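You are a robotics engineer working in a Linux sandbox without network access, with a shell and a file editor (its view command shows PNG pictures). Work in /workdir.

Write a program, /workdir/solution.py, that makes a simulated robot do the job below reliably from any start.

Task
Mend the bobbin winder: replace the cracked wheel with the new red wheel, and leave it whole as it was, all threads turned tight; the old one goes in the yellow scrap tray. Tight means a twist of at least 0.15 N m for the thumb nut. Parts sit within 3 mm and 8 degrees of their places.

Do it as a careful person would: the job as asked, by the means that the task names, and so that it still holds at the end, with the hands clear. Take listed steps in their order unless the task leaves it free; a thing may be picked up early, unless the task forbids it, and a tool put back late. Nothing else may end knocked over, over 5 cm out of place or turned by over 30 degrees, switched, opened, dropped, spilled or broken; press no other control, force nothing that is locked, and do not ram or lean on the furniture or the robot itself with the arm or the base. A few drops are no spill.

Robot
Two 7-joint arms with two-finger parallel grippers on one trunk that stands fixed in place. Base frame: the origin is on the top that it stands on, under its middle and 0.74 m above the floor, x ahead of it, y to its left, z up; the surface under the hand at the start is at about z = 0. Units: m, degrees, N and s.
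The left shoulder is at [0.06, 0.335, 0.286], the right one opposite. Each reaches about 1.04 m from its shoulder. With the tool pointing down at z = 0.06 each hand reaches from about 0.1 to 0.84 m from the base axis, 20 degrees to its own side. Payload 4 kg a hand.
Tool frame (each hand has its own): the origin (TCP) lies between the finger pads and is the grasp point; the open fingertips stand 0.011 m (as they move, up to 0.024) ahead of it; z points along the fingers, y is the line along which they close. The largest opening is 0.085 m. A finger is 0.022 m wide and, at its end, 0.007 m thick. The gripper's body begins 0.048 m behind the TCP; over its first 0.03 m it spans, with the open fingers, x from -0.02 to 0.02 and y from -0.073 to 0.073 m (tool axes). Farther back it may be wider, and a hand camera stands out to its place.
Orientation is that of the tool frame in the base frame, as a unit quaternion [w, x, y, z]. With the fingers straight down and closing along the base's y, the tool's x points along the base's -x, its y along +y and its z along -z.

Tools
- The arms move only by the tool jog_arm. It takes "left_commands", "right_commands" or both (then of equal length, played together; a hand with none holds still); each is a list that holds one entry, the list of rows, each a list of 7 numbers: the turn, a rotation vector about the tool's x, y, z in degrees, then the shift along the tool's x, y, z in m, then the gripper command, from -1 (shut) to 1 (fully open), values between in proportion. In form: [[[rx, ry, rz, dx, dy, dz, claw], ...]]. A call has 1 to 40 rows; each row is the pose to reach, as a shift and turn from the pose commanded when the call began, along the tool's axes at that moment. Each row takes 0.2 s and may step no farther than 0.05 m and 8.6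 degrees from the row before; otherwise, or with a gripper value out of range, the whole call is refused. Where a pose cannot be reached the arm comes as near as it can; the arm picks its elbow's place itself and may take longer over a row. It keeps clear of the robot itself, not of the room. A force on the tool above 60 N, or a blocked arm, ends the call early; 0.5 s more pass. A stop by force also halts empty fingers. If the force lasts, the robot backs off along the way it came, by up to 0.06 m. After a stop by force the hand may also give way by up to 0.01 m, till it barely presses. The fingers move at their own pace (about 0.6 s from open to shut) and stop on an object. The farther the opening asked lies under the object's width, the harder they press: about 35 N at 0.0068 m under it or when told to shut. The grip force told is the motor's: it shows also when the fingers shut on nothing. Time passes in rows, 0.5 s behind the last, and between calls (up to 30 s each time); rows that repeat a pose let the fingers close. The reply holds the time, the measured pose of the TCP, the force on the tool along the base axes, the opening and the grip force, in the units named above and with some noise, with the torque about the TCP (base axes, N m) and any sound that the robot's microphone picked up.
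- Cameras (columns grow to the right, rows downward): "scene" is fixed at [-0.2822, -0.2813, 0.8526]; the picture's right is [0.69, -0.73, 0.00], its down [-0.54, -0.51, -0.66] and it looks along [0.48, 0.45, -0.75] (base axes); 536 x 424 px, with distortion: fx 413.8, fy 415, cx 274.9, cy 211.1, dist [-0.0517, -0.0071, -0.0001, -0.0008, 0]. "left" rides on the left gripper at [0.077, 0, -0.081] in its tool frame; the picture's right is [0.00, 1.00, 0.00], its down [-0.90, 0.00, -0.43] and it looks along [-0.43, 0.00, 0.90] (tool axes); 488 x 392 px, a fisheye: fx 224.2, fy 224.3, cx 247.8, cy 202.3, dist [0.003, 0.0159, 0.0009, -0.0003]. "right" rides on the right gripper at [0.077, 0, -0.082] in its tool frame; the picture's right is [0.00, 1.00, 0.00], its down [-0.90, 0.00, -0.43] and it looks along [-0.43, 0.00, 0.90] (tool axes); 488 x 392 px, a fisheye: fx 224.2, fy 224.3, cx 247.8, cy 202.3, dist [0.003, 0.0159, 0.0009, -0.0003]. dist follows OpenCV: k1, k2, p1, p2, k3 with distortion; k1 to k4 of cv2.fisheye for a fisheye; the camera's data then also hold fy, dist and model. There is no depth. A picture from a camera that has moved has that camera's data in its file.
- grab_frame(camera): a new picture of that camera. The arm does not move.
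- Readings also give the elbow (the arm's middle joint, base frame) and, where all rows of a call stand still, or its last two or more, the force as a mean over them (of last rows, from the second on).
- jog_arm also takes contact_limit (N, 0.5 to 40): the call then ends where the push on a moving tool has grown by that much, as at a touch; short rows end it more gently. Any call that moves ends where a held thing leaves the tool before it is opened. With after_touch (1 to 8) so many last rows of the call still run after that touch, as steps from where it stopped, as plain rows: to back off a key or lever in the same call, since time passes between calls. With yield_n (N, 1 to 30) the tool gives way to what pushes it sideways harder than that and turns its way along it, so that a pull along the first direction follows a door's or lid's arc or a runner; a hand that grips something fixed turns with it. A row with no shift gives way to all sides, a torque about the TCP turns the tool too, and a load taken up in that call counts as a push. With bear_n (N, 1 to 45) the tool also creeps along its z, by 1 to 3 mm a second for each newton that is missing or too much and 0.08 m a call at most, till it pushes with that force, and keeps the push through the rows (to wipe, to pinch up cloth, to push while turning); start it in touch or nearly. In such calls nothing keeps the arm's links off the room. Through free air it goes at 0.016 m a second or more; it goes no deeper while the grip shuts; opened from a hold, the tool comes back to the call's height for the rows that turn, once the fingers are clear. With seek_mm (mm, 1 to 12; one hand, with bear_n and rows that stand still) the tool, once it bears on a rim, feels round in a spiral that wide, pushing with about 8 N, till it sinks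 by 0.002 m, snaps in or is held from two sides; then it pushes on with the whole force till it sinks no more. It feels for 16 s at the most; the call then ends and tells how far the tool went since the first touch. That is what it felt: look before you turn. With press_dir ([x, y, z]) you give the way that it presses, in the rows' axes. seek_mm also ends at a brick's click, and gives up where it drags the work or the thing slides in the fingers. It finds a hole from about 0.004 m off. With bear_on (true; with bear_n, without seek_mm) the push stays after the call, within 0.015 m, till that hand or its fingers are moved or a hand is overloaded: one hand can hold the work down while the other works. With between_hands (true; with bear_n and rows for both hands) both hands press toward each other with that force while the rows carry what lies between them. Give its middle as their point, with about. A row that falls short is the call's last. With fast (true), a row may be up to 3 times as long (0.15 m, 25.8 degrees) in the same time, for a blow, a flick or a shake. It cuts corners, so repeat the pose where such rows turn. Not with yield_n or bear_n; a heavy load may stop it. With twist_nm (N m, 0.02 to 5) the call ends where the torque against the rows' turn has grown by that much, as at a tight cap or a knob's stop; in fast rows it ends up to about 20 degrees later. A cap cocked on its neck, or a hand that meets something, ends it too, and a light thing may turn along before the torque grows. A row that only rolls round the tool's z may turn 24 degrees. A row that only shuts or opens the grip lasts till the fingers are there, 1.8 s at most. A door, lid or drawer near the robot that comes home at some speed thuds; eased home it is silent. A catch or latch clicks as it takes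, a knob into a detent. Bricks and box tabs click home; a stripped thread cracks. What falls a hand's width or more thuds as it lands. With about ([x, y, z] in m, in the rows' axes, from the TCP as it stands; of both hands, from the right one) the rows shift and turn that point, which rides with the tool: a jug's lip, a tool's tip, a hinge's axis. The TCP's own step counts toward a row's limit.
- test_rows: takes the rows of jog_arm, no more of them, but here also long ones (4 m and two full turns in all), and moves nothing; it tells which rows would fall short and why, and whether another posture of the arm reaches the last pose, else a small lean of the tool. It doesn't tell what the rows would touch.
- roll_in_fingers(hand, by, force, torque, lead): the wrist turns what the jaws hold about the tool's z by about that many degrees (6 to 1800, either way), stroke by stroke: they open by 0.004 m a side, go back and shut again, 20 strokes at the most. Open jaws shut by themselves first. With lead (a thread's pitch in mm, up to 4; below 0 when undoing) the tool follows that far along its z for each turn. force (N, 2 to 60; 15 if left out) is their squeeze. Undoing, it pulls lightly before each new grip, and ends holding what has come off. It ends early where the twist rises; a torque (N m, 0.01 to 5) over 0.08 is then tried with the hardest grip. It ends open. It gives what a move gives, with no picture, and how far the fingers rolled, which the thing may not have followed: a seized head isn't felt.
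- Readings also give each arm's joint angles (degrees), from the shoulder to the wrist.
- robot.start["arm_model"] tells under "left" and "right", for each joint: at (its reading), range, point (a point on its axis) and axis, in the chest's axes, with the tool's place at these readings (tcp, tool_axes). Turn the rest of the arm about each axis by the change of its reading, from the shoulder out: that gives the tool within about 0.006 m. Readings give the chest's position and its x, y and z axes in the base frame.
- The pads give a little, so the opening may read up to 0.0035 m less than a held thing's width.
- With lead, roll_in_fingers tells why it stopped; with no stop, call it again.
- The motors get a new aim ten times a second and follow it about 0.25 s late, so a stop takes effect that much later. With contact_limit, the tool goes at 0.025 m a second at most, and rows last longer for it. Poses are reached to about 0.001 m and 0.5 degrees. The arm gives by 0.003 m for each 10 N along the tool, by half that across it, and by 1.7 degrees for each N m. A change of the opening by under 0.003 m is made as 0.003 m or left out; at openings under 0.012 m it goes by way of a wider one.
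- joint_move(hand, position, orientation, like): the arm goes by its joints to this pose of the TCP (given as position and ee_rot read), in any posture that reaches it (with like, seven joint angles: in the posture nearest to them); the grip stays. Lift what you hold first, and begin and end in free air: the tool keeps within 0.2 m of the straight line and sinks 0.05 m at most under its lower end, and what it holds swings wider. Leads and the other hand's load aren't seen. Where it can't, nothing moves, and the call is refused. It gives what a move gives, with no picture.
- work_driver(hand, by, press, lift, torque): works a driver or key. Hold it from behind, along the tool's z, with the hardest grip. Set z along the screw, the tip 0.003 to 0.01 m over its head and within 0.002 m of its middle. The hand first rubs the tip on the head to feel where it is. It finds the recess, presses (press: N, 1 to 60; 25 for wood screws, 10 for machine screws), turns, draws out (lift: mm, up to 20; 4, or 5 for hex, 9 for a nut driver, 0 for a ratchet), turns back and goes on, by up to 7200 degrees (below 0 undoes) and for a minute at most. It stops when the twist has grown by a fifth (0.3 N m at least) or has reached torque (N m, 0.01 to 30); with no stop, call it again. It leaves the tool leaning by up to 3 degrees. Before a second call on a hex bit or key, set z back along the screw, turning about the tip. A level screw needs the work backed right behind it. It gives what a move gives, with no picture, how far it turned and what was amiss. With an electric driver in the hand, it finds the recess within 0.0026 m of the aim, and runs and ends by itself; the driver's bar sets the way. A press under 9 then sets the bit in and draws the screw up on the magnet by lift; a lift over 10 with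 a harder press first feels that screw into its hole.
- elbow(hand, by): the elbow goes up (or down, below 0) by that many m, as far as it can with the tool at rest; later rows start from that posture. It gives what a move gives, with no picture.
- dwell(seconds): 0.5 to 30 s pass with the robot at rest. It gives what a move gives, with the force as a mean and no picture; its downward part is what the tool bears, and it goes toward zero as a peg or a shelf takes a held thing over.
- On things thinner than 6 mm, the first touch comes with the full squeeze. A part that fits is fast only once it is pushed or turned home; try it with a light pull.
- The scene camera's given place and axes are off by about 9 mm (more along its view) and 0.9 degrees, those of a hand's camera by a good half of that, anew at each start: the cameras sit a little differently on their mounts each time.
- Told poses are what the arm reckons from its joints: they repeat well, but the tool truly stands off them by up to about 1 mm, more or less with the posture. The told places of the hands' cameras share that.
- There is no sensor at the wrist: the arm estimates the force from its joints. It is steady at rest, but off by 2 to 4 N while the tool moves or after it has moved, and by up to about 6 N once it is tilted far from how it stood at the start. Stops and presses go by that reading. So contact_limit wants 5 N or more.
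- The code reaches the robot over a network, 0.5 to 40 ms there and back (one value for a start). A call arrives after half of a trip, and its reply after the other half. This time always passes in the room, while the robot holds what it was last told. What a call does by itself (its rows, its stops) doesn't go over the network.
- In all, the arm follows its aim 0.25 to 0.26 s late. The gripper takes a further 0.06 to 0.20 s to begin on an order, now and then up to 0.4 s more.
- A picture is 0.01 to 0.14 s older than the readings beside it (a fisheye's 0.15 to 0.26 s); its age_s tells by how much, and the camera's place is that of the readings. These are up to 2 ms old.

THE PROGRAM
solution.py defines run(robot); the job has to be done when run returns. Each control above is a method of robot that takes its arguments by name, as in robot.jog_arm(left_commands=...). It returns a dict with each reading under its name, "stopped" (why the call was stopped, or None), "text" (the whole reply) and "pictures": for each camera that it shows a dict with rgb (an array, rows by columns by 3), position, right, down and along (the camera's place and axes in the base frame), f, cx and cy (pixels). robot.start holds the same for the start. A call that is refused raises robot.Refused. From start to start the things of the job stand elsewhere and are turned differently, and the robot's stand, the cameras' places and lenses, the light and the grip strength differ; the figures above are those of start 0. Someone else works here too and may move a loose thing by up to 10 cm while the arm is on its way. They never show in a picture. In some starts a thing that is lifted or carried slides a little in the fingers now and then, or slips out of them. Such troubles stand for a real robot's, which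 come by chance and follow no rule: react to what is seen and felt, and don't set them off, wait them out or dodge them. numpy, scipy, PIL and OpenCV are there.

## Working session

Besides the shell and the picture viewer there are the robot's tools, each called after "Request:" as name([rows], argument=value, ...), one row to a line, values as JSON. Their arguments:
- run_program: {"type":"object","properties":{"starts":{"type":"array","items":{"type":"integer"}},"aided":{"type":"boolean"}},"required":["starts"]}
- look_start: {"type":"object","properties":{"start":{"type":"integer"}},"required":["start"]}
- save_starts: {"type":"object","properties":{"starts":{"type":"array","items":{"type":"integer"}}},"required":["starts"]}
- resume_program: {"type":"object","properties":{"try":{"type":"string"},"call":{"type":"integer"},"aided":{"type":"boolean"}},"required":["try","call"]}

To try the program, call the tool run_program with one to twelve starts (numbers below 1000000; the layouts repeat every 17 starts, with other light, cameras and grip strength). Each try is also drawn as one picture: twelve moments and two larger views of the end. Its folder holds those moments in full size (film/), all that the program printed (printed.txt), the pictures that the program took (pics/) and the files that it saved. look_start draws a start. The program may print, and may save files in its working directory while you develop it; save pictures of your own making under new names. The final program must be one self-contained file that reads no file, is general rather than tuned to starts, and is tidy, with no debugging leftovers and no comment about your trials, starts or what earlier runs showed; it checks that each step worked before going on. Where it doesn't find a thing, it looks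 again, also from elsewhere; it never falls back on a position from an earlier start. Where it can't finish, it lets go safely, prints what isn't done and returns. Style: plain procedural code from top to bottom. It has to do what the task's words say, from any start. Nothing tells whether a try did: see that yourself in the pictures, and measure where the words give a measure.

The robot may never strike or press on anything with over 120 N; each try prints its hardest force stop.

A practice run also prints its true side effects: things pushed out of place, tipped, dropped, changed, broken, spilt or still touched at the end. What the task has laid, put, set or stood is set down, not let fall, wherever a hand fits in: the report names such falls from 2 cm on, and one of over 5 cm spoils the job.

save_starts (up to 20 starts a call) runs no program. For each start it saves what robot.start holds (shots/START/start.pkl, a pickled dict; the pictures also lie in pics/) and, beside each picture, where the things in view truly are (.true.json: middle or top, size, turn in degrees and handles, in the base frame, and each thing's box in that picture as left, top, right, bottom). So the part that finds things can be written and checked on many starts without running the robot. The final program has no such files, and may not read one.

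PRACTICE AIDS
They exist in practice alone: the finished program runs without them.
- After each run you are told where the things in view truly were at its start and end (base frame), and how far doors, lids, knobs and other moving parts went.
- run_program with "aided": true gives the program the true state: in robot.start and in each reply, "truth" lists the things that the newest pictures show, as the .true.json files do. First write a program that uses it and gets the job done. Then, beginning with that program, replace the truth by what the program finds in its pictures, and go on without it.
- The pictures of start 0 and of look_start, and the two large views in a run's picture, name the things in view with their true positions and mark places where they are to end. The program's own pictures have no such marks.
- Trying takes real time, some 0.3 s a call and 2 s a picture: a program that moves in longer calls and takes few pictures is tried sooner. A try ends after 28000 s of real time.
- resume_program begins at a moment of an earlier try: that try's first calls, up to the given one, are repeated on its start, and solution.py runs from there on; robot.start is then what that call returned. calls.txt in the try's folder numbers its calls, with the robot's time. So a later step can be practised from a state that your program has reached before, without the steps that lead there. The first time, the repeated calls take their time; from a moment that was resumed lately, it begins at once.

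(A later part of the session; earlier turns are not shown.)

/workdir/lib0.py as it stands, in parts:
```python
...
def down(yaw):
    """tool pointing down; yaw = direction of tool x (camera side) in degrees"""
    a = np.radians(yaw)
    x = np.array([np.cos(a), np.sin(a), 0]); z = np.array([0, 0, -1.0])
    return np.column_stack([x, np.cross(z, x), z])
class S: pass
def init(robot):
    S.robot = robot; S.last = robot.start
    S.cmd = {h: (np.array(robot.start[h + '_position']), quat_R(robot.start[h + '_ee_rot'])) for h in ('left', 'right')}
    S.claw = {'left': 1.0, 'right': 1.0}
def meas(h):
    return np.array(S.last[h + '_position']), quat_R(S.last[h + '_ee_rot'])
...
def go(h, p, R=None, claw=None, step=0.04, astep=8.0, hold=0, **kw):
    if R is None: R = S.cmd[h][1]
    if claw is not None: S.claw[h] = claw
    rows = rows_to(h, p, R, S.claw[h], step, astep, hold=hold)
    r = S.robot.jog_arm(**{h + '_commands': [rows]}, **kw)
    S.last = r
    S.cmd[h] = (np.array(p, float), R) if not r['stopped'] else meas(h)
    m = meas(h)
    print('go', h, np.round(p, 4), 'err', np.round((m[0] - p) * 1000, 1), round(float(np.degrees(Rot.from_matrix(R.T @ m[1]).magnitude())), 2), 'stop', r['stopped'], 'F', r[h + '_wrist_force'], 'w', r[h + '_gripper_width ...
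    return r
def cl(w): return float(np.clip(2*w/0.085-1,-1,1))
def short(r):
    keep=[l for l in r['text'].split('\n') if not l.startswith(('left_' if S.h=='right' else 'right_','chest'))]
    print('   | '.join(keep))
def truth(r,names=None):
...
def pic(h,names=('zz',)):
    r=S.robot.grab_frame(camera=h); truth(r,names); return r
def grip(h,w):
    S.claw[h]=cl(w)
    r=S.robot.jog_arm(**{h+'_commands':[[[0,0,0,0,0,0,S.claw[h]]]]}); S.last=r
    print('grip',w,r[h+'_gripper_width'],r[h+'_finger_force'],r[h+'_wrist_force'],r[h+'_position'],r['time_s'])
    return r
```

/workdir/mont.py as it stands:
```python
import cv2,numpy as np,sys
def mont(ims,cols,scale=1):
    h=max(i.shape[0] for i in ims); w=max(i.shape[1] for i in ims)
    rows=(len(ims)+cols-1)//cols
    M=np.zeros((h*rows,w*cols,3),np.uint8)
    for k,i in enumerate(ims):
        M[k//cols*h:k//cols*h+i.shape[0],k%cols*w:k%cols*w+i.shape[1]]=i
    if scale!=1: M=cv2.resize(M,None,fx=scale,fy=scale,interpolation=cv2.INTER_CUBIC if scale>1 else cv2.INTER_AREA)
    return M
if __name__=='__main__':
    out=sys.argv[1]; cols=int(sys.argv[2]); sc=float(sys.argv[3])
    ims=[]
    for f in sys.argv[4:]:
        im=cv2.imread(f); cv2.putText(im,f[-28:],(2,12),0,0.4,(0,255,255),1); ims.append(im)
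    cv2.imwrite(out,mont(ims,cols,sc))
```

Request:
run_program(starts=[0], aided=true)

```text
start 0: the program ran to its end; ended at 41 s after 39 calls; force stops 0; side effects: winder bobbin is still touched; picture: runs/003_start0/film.png
truly, at the start (base frame, m): drive wheel middle [0.185, 0.188, 0.034], turned -90.0 degrees; winding spindle middle [0.185, 0.116, 0.035], turned -90.0 degrees; red wheel middle [0.1, 0.186, 0.006], turned -117.0 degrees; winder cover middle [0.185, 0.159, 0.039], turned -90.0 degrees; crank wheel middle [0.185, 0.188, 0.06], turned -90.0 degrees; orange bobbin middle [0.185, 0.116, 0.05], turned -90.0 degrees; thumb nut middle [0.185, 0.249, 0.05], turned -90.0 degrees; thumb nut middle [0.185, 0.069, 0.05], turned -90.0 degrees; cracked wheel middle [0.185, 0.143, 0.02], turned -90.0 degrees; winder scrap top [0.145, -0.15, 0.004], turned -90.0 degrees; leaflet middle [0.5, 0.103, 0.133], turned -87.0 degrees; yellow scrap tray middle [0.145, -0.15, 0.013], turned -90.0 degrees
truly, at the end (base frame, m): drive wheel middle [0.185, 0.188, 0.034], turned -90.0 degrees; winding spindle middle [0.185, 0.116, 0.035], turned -90.0 degrees; red wheel middle [0.1, 0.186, 0.006], turned -117.0 degrees; winder cover middle [0.185, 0.159, 0.039], turned -90.0 degrees; crank wheel middle [0.185, 0.188, 0.06], turned -90.0 degrees; orange bobbin middle [0.185, 0.117, 0.1], turned -90.0 degrees; thumb nut middle [0.185, 0.249, 0.05], turned -90.0 degrees; thumb nut middle [0.185, 0.069, 0.05], turned -90.0 degrees; cracked wheel middle [0.185, 0.143, 0.02], turned -90.0 degrees; winder scrap top [0.145, -0.15, 0.004], turned -90.0 degrees; yellow scrap tray middle [0.145, -0.15, 0.013], turned -90.0 degrees; leaflet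 middle [0.5, 0.103, 0.133], turned -87.0 degrees
9, 0.6168]   | right joints allow a turn about the tool's z of: [160.0, -210.0]
go right [0.185 0.116 0.075] err [0.2 0.1 0. ] 0.16 stop None F [-0.7, -0.1, -1.3] w 0.0191 J [81.1, 37.5, 10.4, 101.4, -9.4, 42.0, 24.1] t 35.8
time_s: 35.8   | right_position: [0.1852, 0.1161, 0.075]   | right_ee_rot: [0.0, 0.708, 0.706, 0.0]   | right_wrist_force: [-0.7, -0.1, -1.3]   | right_wrist_torque: [-0.01, -0.16, -0.02]   | right_gripper_width: 0.0191   | right_finger_force: 35.1   | right_joint angles: [81.1, 37.5, 10.4, 101.4, -9.4, 42.0, 24.1]   | right_elbow: [0.1051, -0.077, 0.6189]   | right joints allow a turn about the tool's z of: [160.0, -210.0]
go right [0.185 0.116 0.08 ] err [ 0.6  0.8 -0.1] 0.16 stop None F [-0.8, 0.2, -1.3] w 0.0191 J [81.1, 37.0, 10.4, 101.1, -9.3, 42.7, 23.9] t 36.8
time_s: 36.8   | right_position: [0.1856, 0.1168, 0.0799]   | right_ee_rot: [0.0, 0.708, 0.706, 0.0]   | right_wrist_force: [-0.8, 0.2, -1.3]   | right_wrist_torque: [-0.03, -0.16, -0.09]   | right_gripper_width: 0.0191   | right_finger_force: 34.2   | right_joint angles: [81.1, 37.0, 10.4, 101.1, -9.3, 42.7, 23.9]   | right_elbow: [0.1051, -0.08, 0.6209]   | right joints allow a turn about the tool's z of: [160.0, -210.0]
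go right [0.185 0.116 0.09 ] err [ 0.4  0.4 -0.3] 0.16 stop None F [0.0, 0.3, -1.0] w 0.0191 J [81.2, 36.0, 10.6, 100.7, -8.9, 44.1, 23.6] t 38.1
time_s: 38.1   | right_position: [0.1854, 0.1164, 0.0897]   | right_ee_rot: [0.0, 0.708, 0.706, 0.0]   | right_wrist_force: [0.0, 0.3, -1.0]   | right_wrist_torque: [-0.02, 0.0, 0.08]   | right_gripper_width: 0.0191   | right_finger_force: 34.8   | right_joint angles: [81.2, 36.0, 10.6, 100.7, -8.9, 44.1, 23.6]   | right_elbow: [0.103, -0.0861, 0.626]   | right joints allow a turn about the tool's z of: [160.0, -210.0]
go right [0.185 0.116 0.12 ] err [ 0.3  0.7 -0.2] 0.16 stop None F [-0.6, -0.6, -1.3] w 0.0191 J [82.5, 33.2, 12.4, 99.0, -9.0, 48.8, 23.7] t 40.6
time_s: 40.6   | right_position: [0.1853, 0.1167, 0.1198]   | right_ee_rot: [0.0, 0.708, 0.706, 0.0]   | right_wrist_force: [-0.6, -0.6, -1.3]   | right_wrist_torque: [0.12, -0.13, -0.15]   | right_gripper_width: 0.0191   | right_finger_force: 35.1   | right_joint angles: [82.5, 33.2, 12.4, 99.0, -9.0, 48.8, 23.7]   | right_elbow: [0.0962, -0.1011, 0.637]   | right joints allow a turn about the tool's z of: [180.0, -210.0]
    T winding spindle [0.185, 0.116, 0.035] -90.0 0 [0.014, 0.057]
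    T orange bobbin [0.185, 0.117, 0.1] -90.0 1 [0.094, 0.106]
```

```bash
cd /workdir; cut -c1-420 runs/003_start0/printed.txt | head -48;  python3 mont.py v/a.png 4 1 $(ls runs/003_start0/pics/*right.png | tail -8)
```

```text
go right [0.25 0.1  0.25] err [ 0.1 -0.3 -0.8] 0.33 stop None F [1.3, -0.8, -1.7] w 0.0853 J [70.0, 24.5, 5.9, 85.9, -2.6, 69.7, 66.1] t 1.9
go right [0.185 0.116 0.13 ] err [ 0.  -0.2 -0.8] 0.27 stop None F [1.3, -0.1, 1.1] w 0.0403 J [83.7, 32.4, 14.0, 98.6, -9.5, 50.3, 24.3] t 3.7
go right [0.28 0.05 0.12] err [ 0.1 -0.7 -0.2] 0.08 stop None F [-0.1, 0.1, -1.7] w 0.0853 J [70.0, 30.7, 14.9, 104.2, -10.5, 46.5, 40.2] t 5.1
go right [0.28  0.05  0.032] err [ 0.4 -0.2 -0.8] 0.23 stop None F [-0.2, -1.1, -0.5] w 0.0853 J [67.3, 40.5, 11.0, 107.7, -13.0, 33.2, 42.3] t 6.2
go right [0.28 0.05 0.  ] err [-0.1 -0.2 11.2] 0.23 stop stopped in row 13 (right hand): the force on the tool changed by as much as was asked; the commanded pose now lies on the row's line, as far along as the tool got F [0.1, 0.1, 0.8] w 0.0853 J [66.5, 42.8, 9.9, 108.3, -13.5, 30.1, 42.6] t 9.4
time_s: 9.4   | right_position: [0.2799, 0.0498, 0.0112]   | right_ee_rot: [0.001, 0.706, 0.708, -0.001]   | right_wrist_force: [0.1, 0.1, 0.8]   | right_wrist_torque: [0.03, 0.02, 0.05]   | right_gripper_width: 0.0853   | right_finger_force: 0.1   | right_joint angles: [66.5, 42.8, 9.9, 108.3, -13.5, 30.1, 42.6]   | right_elbow: [0.1789, -0.069, 0.594]   | right joints allow a turn about the tool's z of: [260.0, -20
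time_s: 10.4   | right_position: [0.2799, 0.0499, 0.0112]   | right_ee_rot: [0.001, 0.706, 0.708, -0.001]   | right_wrist_force: [0.1, 0.3, 0.4]   | right_mean force: [0.09, 0.23, 0.54]   | right_wrist_torque: [0.03, 0.02, 0.06]   | right_gripper_width: 0.0853   | right_finger_force: 0.4   | right_joint angles: [66.5, 42.8, 9.9, 108.3, -13.5, 30.1, 42.6]   | right_elbow: [0.1789, -0.069, 0.594]
go right [0.2799 0.0499 0.0612] err [-0.2 -1.1  0.5] 0.08 stop None F [0.2, 0.1, -2.1] w 0.0853 J [67.6, 36.7, 11.4, 107.2, -11.3, 37.2, 40.8] t 11.3
go right [0.28 0.05 0.12] err [-0.2 -0.8  0.1] 0.41 stop None F [-0.5, 0.9, -2.4] w 0.0444 J [68.6, 30.4, 12.7, 104.3, -8.9, 46.1, 38.3] t 12.8
go right [0.28  0.05  0.032] err [ 0.6 -0.2  0.2] 0.36 stop None F [-0.3, 0.2, 0.1] w 0.0444 J [67.0, 40.2, 10.7, 108.0, -12.8, 32.9, 41.6] t 13.9
go right [0.28 0.05 0.  ] err [ 0.4 -0.6 22.4] 0.36 stop stopped in row 7 (right hand): the force on the tool changed by as much as was asked; the commanded pose now lies on the row's line, as far along as the tool got F [0.6, -0.4, 1.4] w 0.0444 J [66.6, 41.4, 10.1, 108.3, -13.0, 31.3, 41.8] t 15.8
time_s: 15.8   | right_position: [0.2804, 0.0494, 0.0224]   | right_ee_rot: [-0.001, 0.709, 0.705, 0.001]   | right_wrist_force: [0.6, -0.4, 1.4]   | right_wrist_torque: [-0.02, 0.14, 0.09]   | right_gripper_width: 0.0444   | right_finger_force: 0.5   | right_joint angles: [66.6, 41.4, 10.1, 108.3, -13.0, 31.3, 41.8]   | right_elbow: [0.1761, -0.0761, 0.601]   | right joints allow a turn about the tool's z of: [260.0
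time_s: 16.9   | right_position: [0.2805, 0.0495, 0.0224]   | right_ee_rot: [-0.001, 0.709, 0.705, 0.001]   | right_wrist_force: [0.6, -0.3, 1.0]   | right_mean force: [0.6, -0.39, 1.13]   | right_wrist_torque: [-0.01, 0.13, 0.09]   | right_gripper_width: 0.0444   | right_finger_force: 0.4   | right_joint angles: [66.6, 41.4, 10.1, 108.3, -13.0, 31.3, 41.8]   | right_elbow: [0.1761, -0.0761, 0.601]
go right [0.2805 0.0495 0.0724] err [-0.8  0.2  0.5] 0.3 stop None F [-0.2, 0.3, -1.3] w 0.0444 J [67.5, 35.4, 11.4, 106.8, -10.7, 38.6, 40.3] t 17.8
go right [0.28 0.05 0.12] err [-0.1 -0.2 -0.4] 0.3 stop None F [0.4, -0.1, -1.3] w 0.0264 J [68.2, 30.5, 12.2, 104.3, -8.7, 45.9, 38.6] t 18.8
go right [0.28  0.05  0.032] err [ 0.4  0.  -0.7] 0.2 stop None F [0.4, -0.4, -1.1] w 0.0264 J [66.8, 40.4, 10.4, 107.8, -12.4, 33.1, 41.8] t 19.9
go right [0.28 0.05 0.  ] err [-0.2  0.3 24.2] 0.16 stop stopped in row 6 (right hand): the force on the tool changed by as much as was asked; the commanded pose now lies on the row's line, as far along as the tool got F [0.1, 0.4, -0.6] w 0.0264 J [66.5, 41.2, 9.9, 108.0, -12.5, 31.8, 41.8] t 21.7
time_s: 21.7   | right_position: [0.2798, 0.0503, 0.0242]   | right_ee_rot: [0.0, 0.706, 0.708, 0.0]   | right_wrist_force: [0.1, 0.4, -0.6]   | right_wrist_torque: [-0.23, 0.08, 0.06]   | right_gripper_width: 0.0264   | right_finger_force: 0.0   | right_joint angles: [66.5, 41.2, 9.9, 108.0, -12.5, 31.8, 41.8]   | right_elbow: [0.176, -0.077, 0.6021]   | right joints allow a turn about the tool's z of: [260.0, -200.
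time_s: 22.8   | right_position: [0.2799, 0.0504, 0.0242]   | right_ee_rot: [0.0, 0.706, 0.708, 0.0]   | right_wrist_force: [0.3, 0.6, -1.0]   | right_mean force: [0.22, 0.54, -0.95]   | right_wrist_torque: [-0.24, 0.08, 0.06]   | right_gripper_width: 0.0264   | right_finger_force: 0.1   | right_joint angles: [66.5, 41.2, 9.9, 108.0, -12.5, 31.8, 41.8]   | right_elbow: [0.176, -0.077, 0.6021]
go right [0.2799 0.0504 0.0742] err [ 0.2 -0.1  0.4] 0.23 stop None F [0.7, 1.2, -2.5] w 0.0264 J [67.5, 35.3, 11.3, 106.4, -10.4, 39.1, 40.0] t 23.8
go right [0.28 0.05 0.12] err [ 0.3 -0.1  0.5] 0.2 stop None F [0.1, 0.6, -0.7] w 0.0 J [68.1, 30.4, 12.1, 104.1, -8.5, 46.2, 38.4] t 24.8
go right [0.28  0.05  0.032] err [-0.1  0.2  0.2] 0.16 stop None F [0.6, -0.6, -0.5] w 0.0 J [66.7, 40.3, 10.2, 107.9, -12.2, 32.9, 41.6] t 25.9
go right [0.28 0.05 0.  ] err [ 0.  -0.4 24.3] 0.16 stop stopped in row 7 (right hand): the force on the tool changed by as much as was asked; the commanded pose now lies on the row's line, as far along as the tool got F [0.3, -1.0, 0.1] w 0.0 J [66.4, 41.1, 9.7, 108.2, -12.3, 31.7, 41.7] t 27.8
time_s: 27.8   | right_position: [0.28, 0.0496, 0.0243]   | right_ee_rot: [0.0, 0.706, 0.708, 0.0]   | right_wrist_force: [0.3, -1.0, 0.1]   | right_wrist_torque: [0.0, 0.11, 0.04]   | right_gripper_width: 0.0   | right_finger_force: 27.9   | right_joint angles: [66.4, 41.1, 9.7, 108.2, -12.3, 31.7, 41.7]   | right_elbow: [0.176, -0.0779, 0.6019]   | right joints allow a turn about the tool's z of: [260.0, -200.0]   
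time_s: 28.8   | right_position: [0.2801, 0.0498, 0.0243]   | right_ee_rot: [-0.001, 0.706, 0.708, 0.001]   | right_wrist_force: [0.3, -0.8, -0.3]   | right_mean force: [0.31, -0.82, -0.25]   | right_wrist_torque: [0.02, 0.11, 0.03]   | right_gripper_width: 0.0   | right_finger_force: 28.2   | right_joint angles: [66.4, 41.1, 9.7, 108.2, -12.3, 31.6, 41.7]   | right_elbow: [0.176, -0.0779, 0.6019]
go right [0.2801 0.0498 0.0743] err [-0.2 -0.2  0.4] 0.3 stop None F [0.5, 0.4, -2.6] w 0.0 J [67.3, 35.2, 11.0, 106.6, -10.2, 38.9, 39.9] t 29.8
go right [0.28 0.05 0.13] err [0.4 0.5 0.7] 0.2 stop None F [-0.2, -0.9, -2.0] w 0.04 J [68.2, 29.6, 12.1, 103.3, -8.0, 47.8, 37.5] t 30.7
go right [0.185 0.116 0.13 ] err [ 0.   0.4 -0.3] 0.3 stop None F [1.4, 0.0, -0.6] w 0.04 J [82.6, 32.3, 12.4, 98.4, -8.3, 50.4, 23.0] t 31.9
go right [0.185 0.116 0.07 ] err [ 0.1  0.5 -0.5] 0.16 stop None F [-0.5, 0.1, 0.1] w 0.04 J [81.0, 38.1, 10.3, 101.6, -9.6, 41.2, 24.2] t 33.0
grip 0.0 0.0191 35.0 [-0.5, 0.2, 0.0] [0.1851, 0.1163, 0.0695] 34.1
go right [0.185 0.116 0.072] err [ 0.4  0.5 -0.1] 0.16 stop None F [-0.5, -0.2, -0.9] w 0.0191 J [81.0, 37.8, 10.3, 101.6, -9.6, 41.5, 24.2] t 34.9
time_s: 34.9   | right_position: [0.1854, 0.1165, 0.0719]   | right_ee_rot: [0.0, 0.708, 0.706, 0.0]   | right_wrist_force: [-0.5, -0.2, -0.9]   | right_wrist_torque: [-0.19, -0.13, 0.09]   | right_gripper_width: 0.0191   | right_finger_force: 34.8   | right_joint angles: [81.0, 37.8, 10.3, 101.6, -9.6, 41.5, 24.2]   | right_elbow: [0.1059, -0.0749, 0.6168]   | right joints allow a turn about the tool's z of: [160.0,
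go right [0.185 0.116 0.075] err [0.2 0.1 0. ] 0.16 stop None F [-0.7, -0.1, -1.3] w 0.0191 J [81.1, 37.5, 10.4, 101.4, -9.4, 42.0, 24.1] t 35.8
time_s: 35.8   | right_position: [0.1852, 0.1161, 0.075]   | right_ee_rot: [0.0, 0.708, 0.706, 0.0]   | right_wrist_force: [-0.7, -0.1, -1.3]   | right_wrist_torque: [-0.01, -0.16, -0.02]   | right_gripper_width: 0.0191   | right_finger_force: 35.1   | right_joint angles: [81.1, 37.5, 10.4, 101.4, -9.4, 42.0, 24.1]   | right_elbow: [0.1051, -0.077, 0.6189]   | right joints allow a turn about the tool's z of: [160.0, 
go right [0.185 0.116 0.08 ] err [ 0.6  0.8 -0.1] 0.16 stop None F [-0.8, 0.2, -1.3] w 0.0191 J [81.1, 37.0, 10.4, 101.1, -9.3, 42.7, 23.9] t 36.8
time_s: 36.8   | right_position: [0.1856, 0.1168, 0.0799]   | right_ee_rot: [0.0, 0.708, 0.706, 0.0]   | right_wrist_force: [-0.8, 0.2, -1.3]   | right_wrist_torque: [-0.03, -0.16, -0.09]   | right_gripper_width: 0.0191   | right_finger_force: 34.2   | right_joint angles: [81.1, 37.0, 10.4, 101.1, -9.3, 42.7, 23.9]   | right_elbow: [0.1051, -0.08, 0.6209]   | right joints allow a turn about the tool's z of: [160.0, -
go right [0.185 0.116 0.09 ] err [ 0.4  0.4 -0.3] 0.16 stop None F [0.0, 0.3, -1.0] w 0.0191 J [81.2, 36.0, 10.6, 100.7, -8.9, 44.1, 23.6] t 38.1
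time_s: 38.1   | right_position: [0.1854, 0.1164, 0.0897]   | right_ee_rot: [0.0, 0.708, 0.706, 0.0]   | right_wrist_force: [0.0, 0.3, -1.0]   | right_wrist_torque: [-0.02, 0.0, 0.08]   | right_gripper_width: 0.0191   | right_finger_force: 34.8   | right_joint angles: [81.2, 36.0, 10.6, 100.7, -8.9, 44.1, 23.6]   | right_elbow: [0.103, -0.0861, 0.626]   | right joints allow a turn about the tool's z of: [160.0, -210.
go right [0.185 0.116 0.12 ] err [ 0.3  0.7 -0.2] 0.16 stop None F [-0.6, -0.6, -1.3] w 0.0191 J [82.5, 33.2, 12.4, 99.0, -9.0, 48.8, 23.7] t 40.6
time_s: 40.6   | right_position: [0.1853, 0.1167, 0.1198]   | right_ee_rot: [0.0, 0.708, 0.706, 0.0]   | right_wrist_force: [-0.6, -0.6, -1.3]   | right_wrist_torque: [0.12, -0.13, -0.15]   | right_gripper_width: 0.0191   | right_finger_force: 35.1   | right_joint angles: [82.5, 33.2, 12.4, 99.0, -9.0, 48.8, 23.7]   | right_elbow: [0.0962, -0.1011, 0.637]   | right joints allow a turn about the tool's z of: [180.0, -
    T winding spindle [0.185, 0.116, 0.035] -90.0 0 [0.014, 0.057]
    T orange bobbin [0.185, 0.117, 0.1] -90.0 1 [0.094, 0.106]
```

View /workdir/v/a.png

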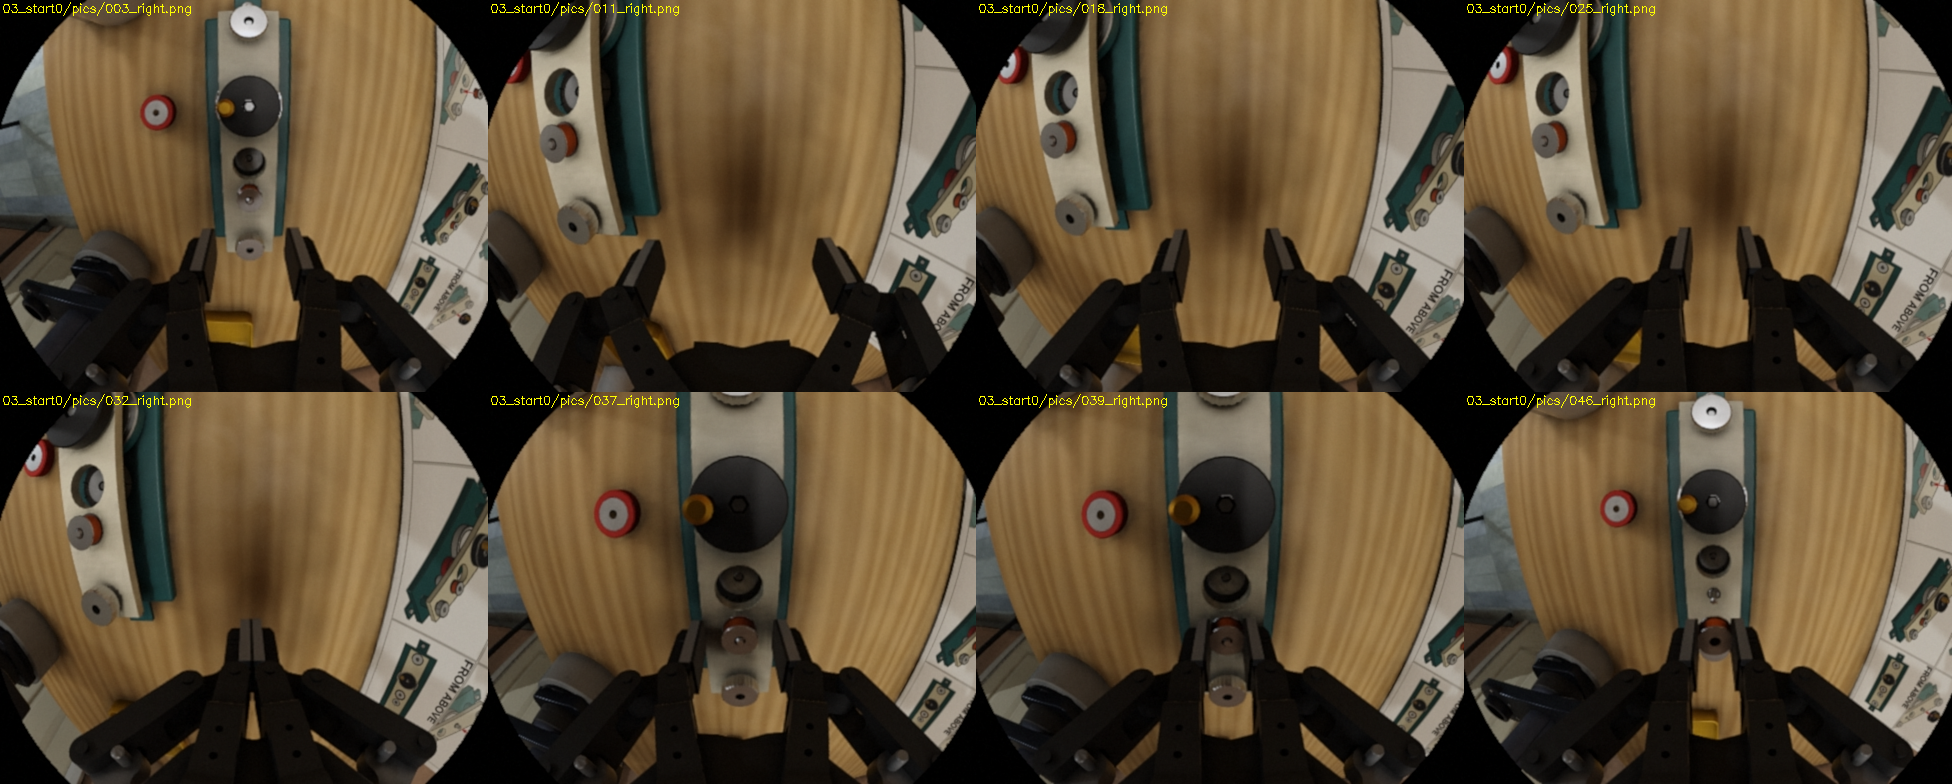

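```bash
cd /workdir; python3 - <<'E'
s=open('lib0.py').read()
s=s.replace("""    print('   | '.join(keep))""","""    keep=[l.replace(S.h+'_','') for l in keep if not any(k in l for k in ('elbow','joint'))]
    print('   >> '+' | '.join(keep))""")
s=s.replace("""'stop', r['stopped'], 'F', r[h + '_wrist_force'], 'w', r[h + '_gripper_width'], 'J', r[h + '_joint angles'], 't', r['time_s'])""","""'STOP' if r['stopped'] else '', 'F', r[h + '_wrist_force'], 'w', r[h + '_gripper_width'], 't', r['time_s'])""")
s+='''
def fine(h,p,R=None,n=4,tol=0.00015):
    p=np.array(p,float)
    go(h,p,R)
    for i in range(n):
        e=p-meas(h)[0]
        if np.linalg.norm(e)<tol: break
        go(h,S.cmd[h][0]+e)
    print('  fine',i,np.round((meas(h)[0]-p)*1000,2))
def resync(h): S.cmd[h]=meas(h)
def put(h,xy,z,w,R=None):
    go(h,[*xy,0.13],R); go(h,[*xy,z+0.004]); go(h,[*xy,z-0.004],step=0.001,contact_limit=5); grip(h,w); pic(h); go(h,[*xy,0.13])
'''
open('lib0.py','w').write(s)
E
cat > body.py <<'E'
def run(robot):
    init(robot)
    h=S.h='right'
    go(h,[0.25,0.1,0.25],down(130))
    R=down(90)
    go(h,[0.185,0.116,0.13],R,cl(0.04))
    fine(h,[0.185,0.116,0.070],R)
    grip(h,0.0); go(h,[0.185,0.116,0.13],step=0.01)
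    put(h,[0.29,0.0],0.026,0.035)
    R=down(0)
    go(h,[0.185,0.188,0.13],R,cl(0.055)); pic(h)
    fine(h,[0.185,0.188,0.0695],R); pic(h)
    grip(h,0.0)
    for z in (0.072,0.076,0.085): go(h,[0.185,0.188,z],step=0.003)
    pic(h,['crank','drive']); go(h,[0.185,0.188,0.13]); pic(h,['crank','drive'])
    put(h,[0.29,-0.06],0.0255,0.055)
    R=down(90)
    for y,spot in ((0.069,[0.35,0.0]),(0.249,[0.35,-0.06])):
        go(h,[0.185,y,0.13],R,cl(0.04)); pic(h)
        fine(h,[0.185,y,0.070],R)
        grip(h,0.0)
        for k in range(6):
            r=robot.roll_in_fingers(hand=h,by=-360,force=25,torque=0.6,lead=-1.0); S.last=r; short(r); resync(h)
            pic(h,['nut'])
            if r[h+'_finger_force']>5: break
        p=meas(h)[0]; S.claw[h]=-1
        go(h,p+[0,0,0.04],step=0.005,contact_limit=10); pic(h,['nut'])
        put(h,spot,0.027,0.04,R)
    go(h,[0.185,0.159,0.13],R,cl(0.06)); pic(h)
    fine(h,[0.185,0.159,0.0565],R); pic(h)
    grip(h,0.0)
    for z in (0.06,0.066,0.075,0.09): go(h,[0.185,0.159,z],step=0.003)
    pic(h,['cover','wheel','spindle']); go(h,[0.185,0.159,0.13]); pic(h,['cover'])
    put(h,[0.29,0.159],0.023,0.06)
    for p in ([0.185,0.08,0.11],[0.185,0.143,0.09]):
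        go(h,p,R,cl(0.05)); pic(h)
    for p in ([0.11,0.2,0.09],[0.11,0.11,0.09],[0.16,0.15,0.09],[0.23,0.15,0.09]):
        go(h,p,down(0),cl(0.085)); pic(h)
E
cat lib0.py body.py > solution.py
```

```text
(no output)
```

Request:
run_program(starts=[0], aided=true)

```text
start 0: the program ran to its end; ended at 540 s after 126 calls; force stops 0; side effects: none; picture: runs/004_start0/film.png
truly, at the start (base frame, m): drive wheel middle [0.185, 0.188, 0.034], turned -90.0 degrees; winding spindle middle [0.185, 0.116, 0.035], turned -90.0 degrees; red wheel middle [0.1, 0.186, 0.006], turned -117.0 degrees; winder cover middle [0.185, 0.159, 0.039], turned -90.0 degrees; crank wheel middle [0.185, 0.188, 0.06], turned -90.0 degrees; orange bobbin middle [0.185, 0.116, 0.05], turned -90.0 degrees; thumb nut middle [0.185, 0.249, 0.05], turned -90.0 degrees; thumb nut middle [0.185, 0.069, 0.05], turned -90.0 degrees; cracked wheel middle [0.185, 0.143, 0.02], turned -90.0 degrees; winder scrap top [0.145, -0.15, 0.004], turned -90.0 degrees; leaflet middle [0.5, 0.103, 0.133], turned -87.0 degrees; yellow scrap tray middle [0.145, -0.15, 0.013], turned -90.0 degrees
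truly, at the end (base frame, m): drive wheel middle [0.185, 0.188, 0.034], turned -90.0 degrees; winding spindle middle [0.184, 0.116, 0.036], turned -90.0 degrees; red wheel middle [0.1, 0.186, 0.006], turned -117.0 degrees; winder cover middle [0.176, 0.157, 0.054], turned -84.0 degrees; crank wheel middle [0.291, -0.06, 0.016], turned -90.0 degrees; orange bobbin middle [0.289, 0.001, 0.006], turned -90.0 degrees; thumb nut middle [0.174, 0.213, 0.073], turned 119.0 degrees; thumb nut middle [0.185, 0.069, 0.056], turned -135.0 degrees; cracked wheel middle [0.185, 0.143, 0.02], turned -90.0 degrees; winder scrap top [0.145, -0.15, 0.004], turned -90.0 degrees; leaflet middle [0.5, 0.103, 0.133], turned -87.0 degrees; yellow scrap tray middle [0.145, -0.15, 0.013], turned -90.0 degrees
-0.3 -0.8  0.2] 0.41  F [1.2, -0.7, -1.0] w 0.06 t 513.7
go right [0.185  0.159  0.0565] err [-0.7 -0.4  0.3] 0.36  F [0.4, -0.1, 0.0] w 0.06 t 514.7
go right [0.1857 0.1594 0.0562] err [-0.2 -0.3  0.5] 0.36  F [0.0, -0.1, -0.9] w 0.06 t 515.4
go right [0.1852 0.1593 0.056 ] err [ 0.1 -0.3  0.6] 0.36  F [0.0, -0.1, -1.0] w 0.06 t 516.1
go right [0.1849 0.1593 0.0559] err [ 0.5 -0.3  0.7] 0.36  F [-0.1, -0.1, -1.0] w 0.06 t 516.9
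go right [0.1845 0.1593 0.0558] err [-0.1 -1.  -0.2] 0.36  F [0.2, 0.3, -1.1] w 0.06 t 517.6
  fine 3 [-0.6 -0.7 -0.9]
grip 0.0 0.0441 35.0 [-0.3, 0.2, -1.4] [0.1846, 0.1584, 0.0557] 519.3
go right [0.185 0.159 0.06 ] err [-0.2 -0.5 -0.5] 0.36  F [-0.5, 0.1, -2.7] w 0.0441 t 520.2
go right [0.185 0.159 0.066] err [-0.2 -0.8 -1.1] 0.36  F [-0.4, 0.0, -8.4] w 0.0441 t 521.3
go right [0.185 0.159 0.075] err [-0.3 -1.5 -0.1] 0.2  F [-0.5, -2.8, -9.4] w 0.0441 t 522.5
go right [0.185 0.159 0.09 ] err [-0.2 -3.9 -5.1] 0.4  F [0.2, -4.4, -16.6] w 0.0441 t 524.0
    T drive wheel [0.185, 0.188, 0.034] -90.0 0 [0.014, 0.054]
    T winding spindle [0.185, 0.116, 0.035] -90.0 0 [0.014, 0.057]
    T red wheel [0.1, 0.186, 0.006] -117.0 0 [0.0, 0.012]
    T winder cover [0.184, 0.155, 0.068] -90.0 17 [0.034, 0.102]
    T crank wheel [0.291, -0.06, 0.016] -90.0 0 [0.0, 0.032]
    T cracked wheel [0.185, 0.143, 0.02] -90.0 0 [0.014, 0.026]
go right [0.185 0.159 0.13 ] err [ 0.3  8.  13.9] 2.35 STOP F [-0.3, -0.2, -1.3] w 0.0 t 525.4
    T winder cover [0.176, 0.157, 0.054] -84.0 11 [0.033, 0.074]
go right [0.29  0.159 0.13 ] err [-0.3 -0.3 -1.7] 0.36  F [-0.6, -0.4, -1.0] w 0.0 t 526.6
go right [0.29  0.159 0.027] err [-0.5 -1.3 -1.9] 0.23  F [0.2, -1.3, -1.0] w 0.0 t 527.7
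go right [0.29  0.159 0.019] err [-0.4 -1.5  5.8] 0.23 STOP F [0.1, -1.6, -0.1] w 0.0 t 529.2
grip 0.06 0.06 0.1 [0.6, -1.1, -1.4] [0.2898, 0.1575, 0.0249] 530.6
go right [0.29  0.159 0.13 ] err [0.2 1.  0.9] 0.16  F [0.0, 0.1, -0.8] w 0.06 t 531.8
go right [0.185 0.08  0.11 ] err [-0.5 -0.4  0.5] 0.5  F [-0.6, 0.1, -0.7] w 0.0499 t 533.1
go right [0.185 0.143 0.09 ] err [-0.4  0.4 -0.3] 0.51  F [-0.4, -0.2, -0.7] w 0.0499 t 534.2
go right [0.11 0.2  0.09] err [ 0.1  0.8 -0.6] 0.4  F [-0.5, 0.0, -1.0] w 0.0853 t 537.2
go right [0.11 0.11 0.09] err [-0.1  1.   0.4] 0.32  F [0.1, -0.3, -1.1] w 0.0853 t 538.4
go right [0.16 0.15 0.09] err [0.  0.7 0.1] 0.47  F [0.0, 0.6, -1.3] w 0.0853 t 539.3
go right [0.23 0.15 0.09] err [0.6 0.5 0.5] 0.47  F [0.5, -0.3, -0.2] w 0.0853 t 540.3
```

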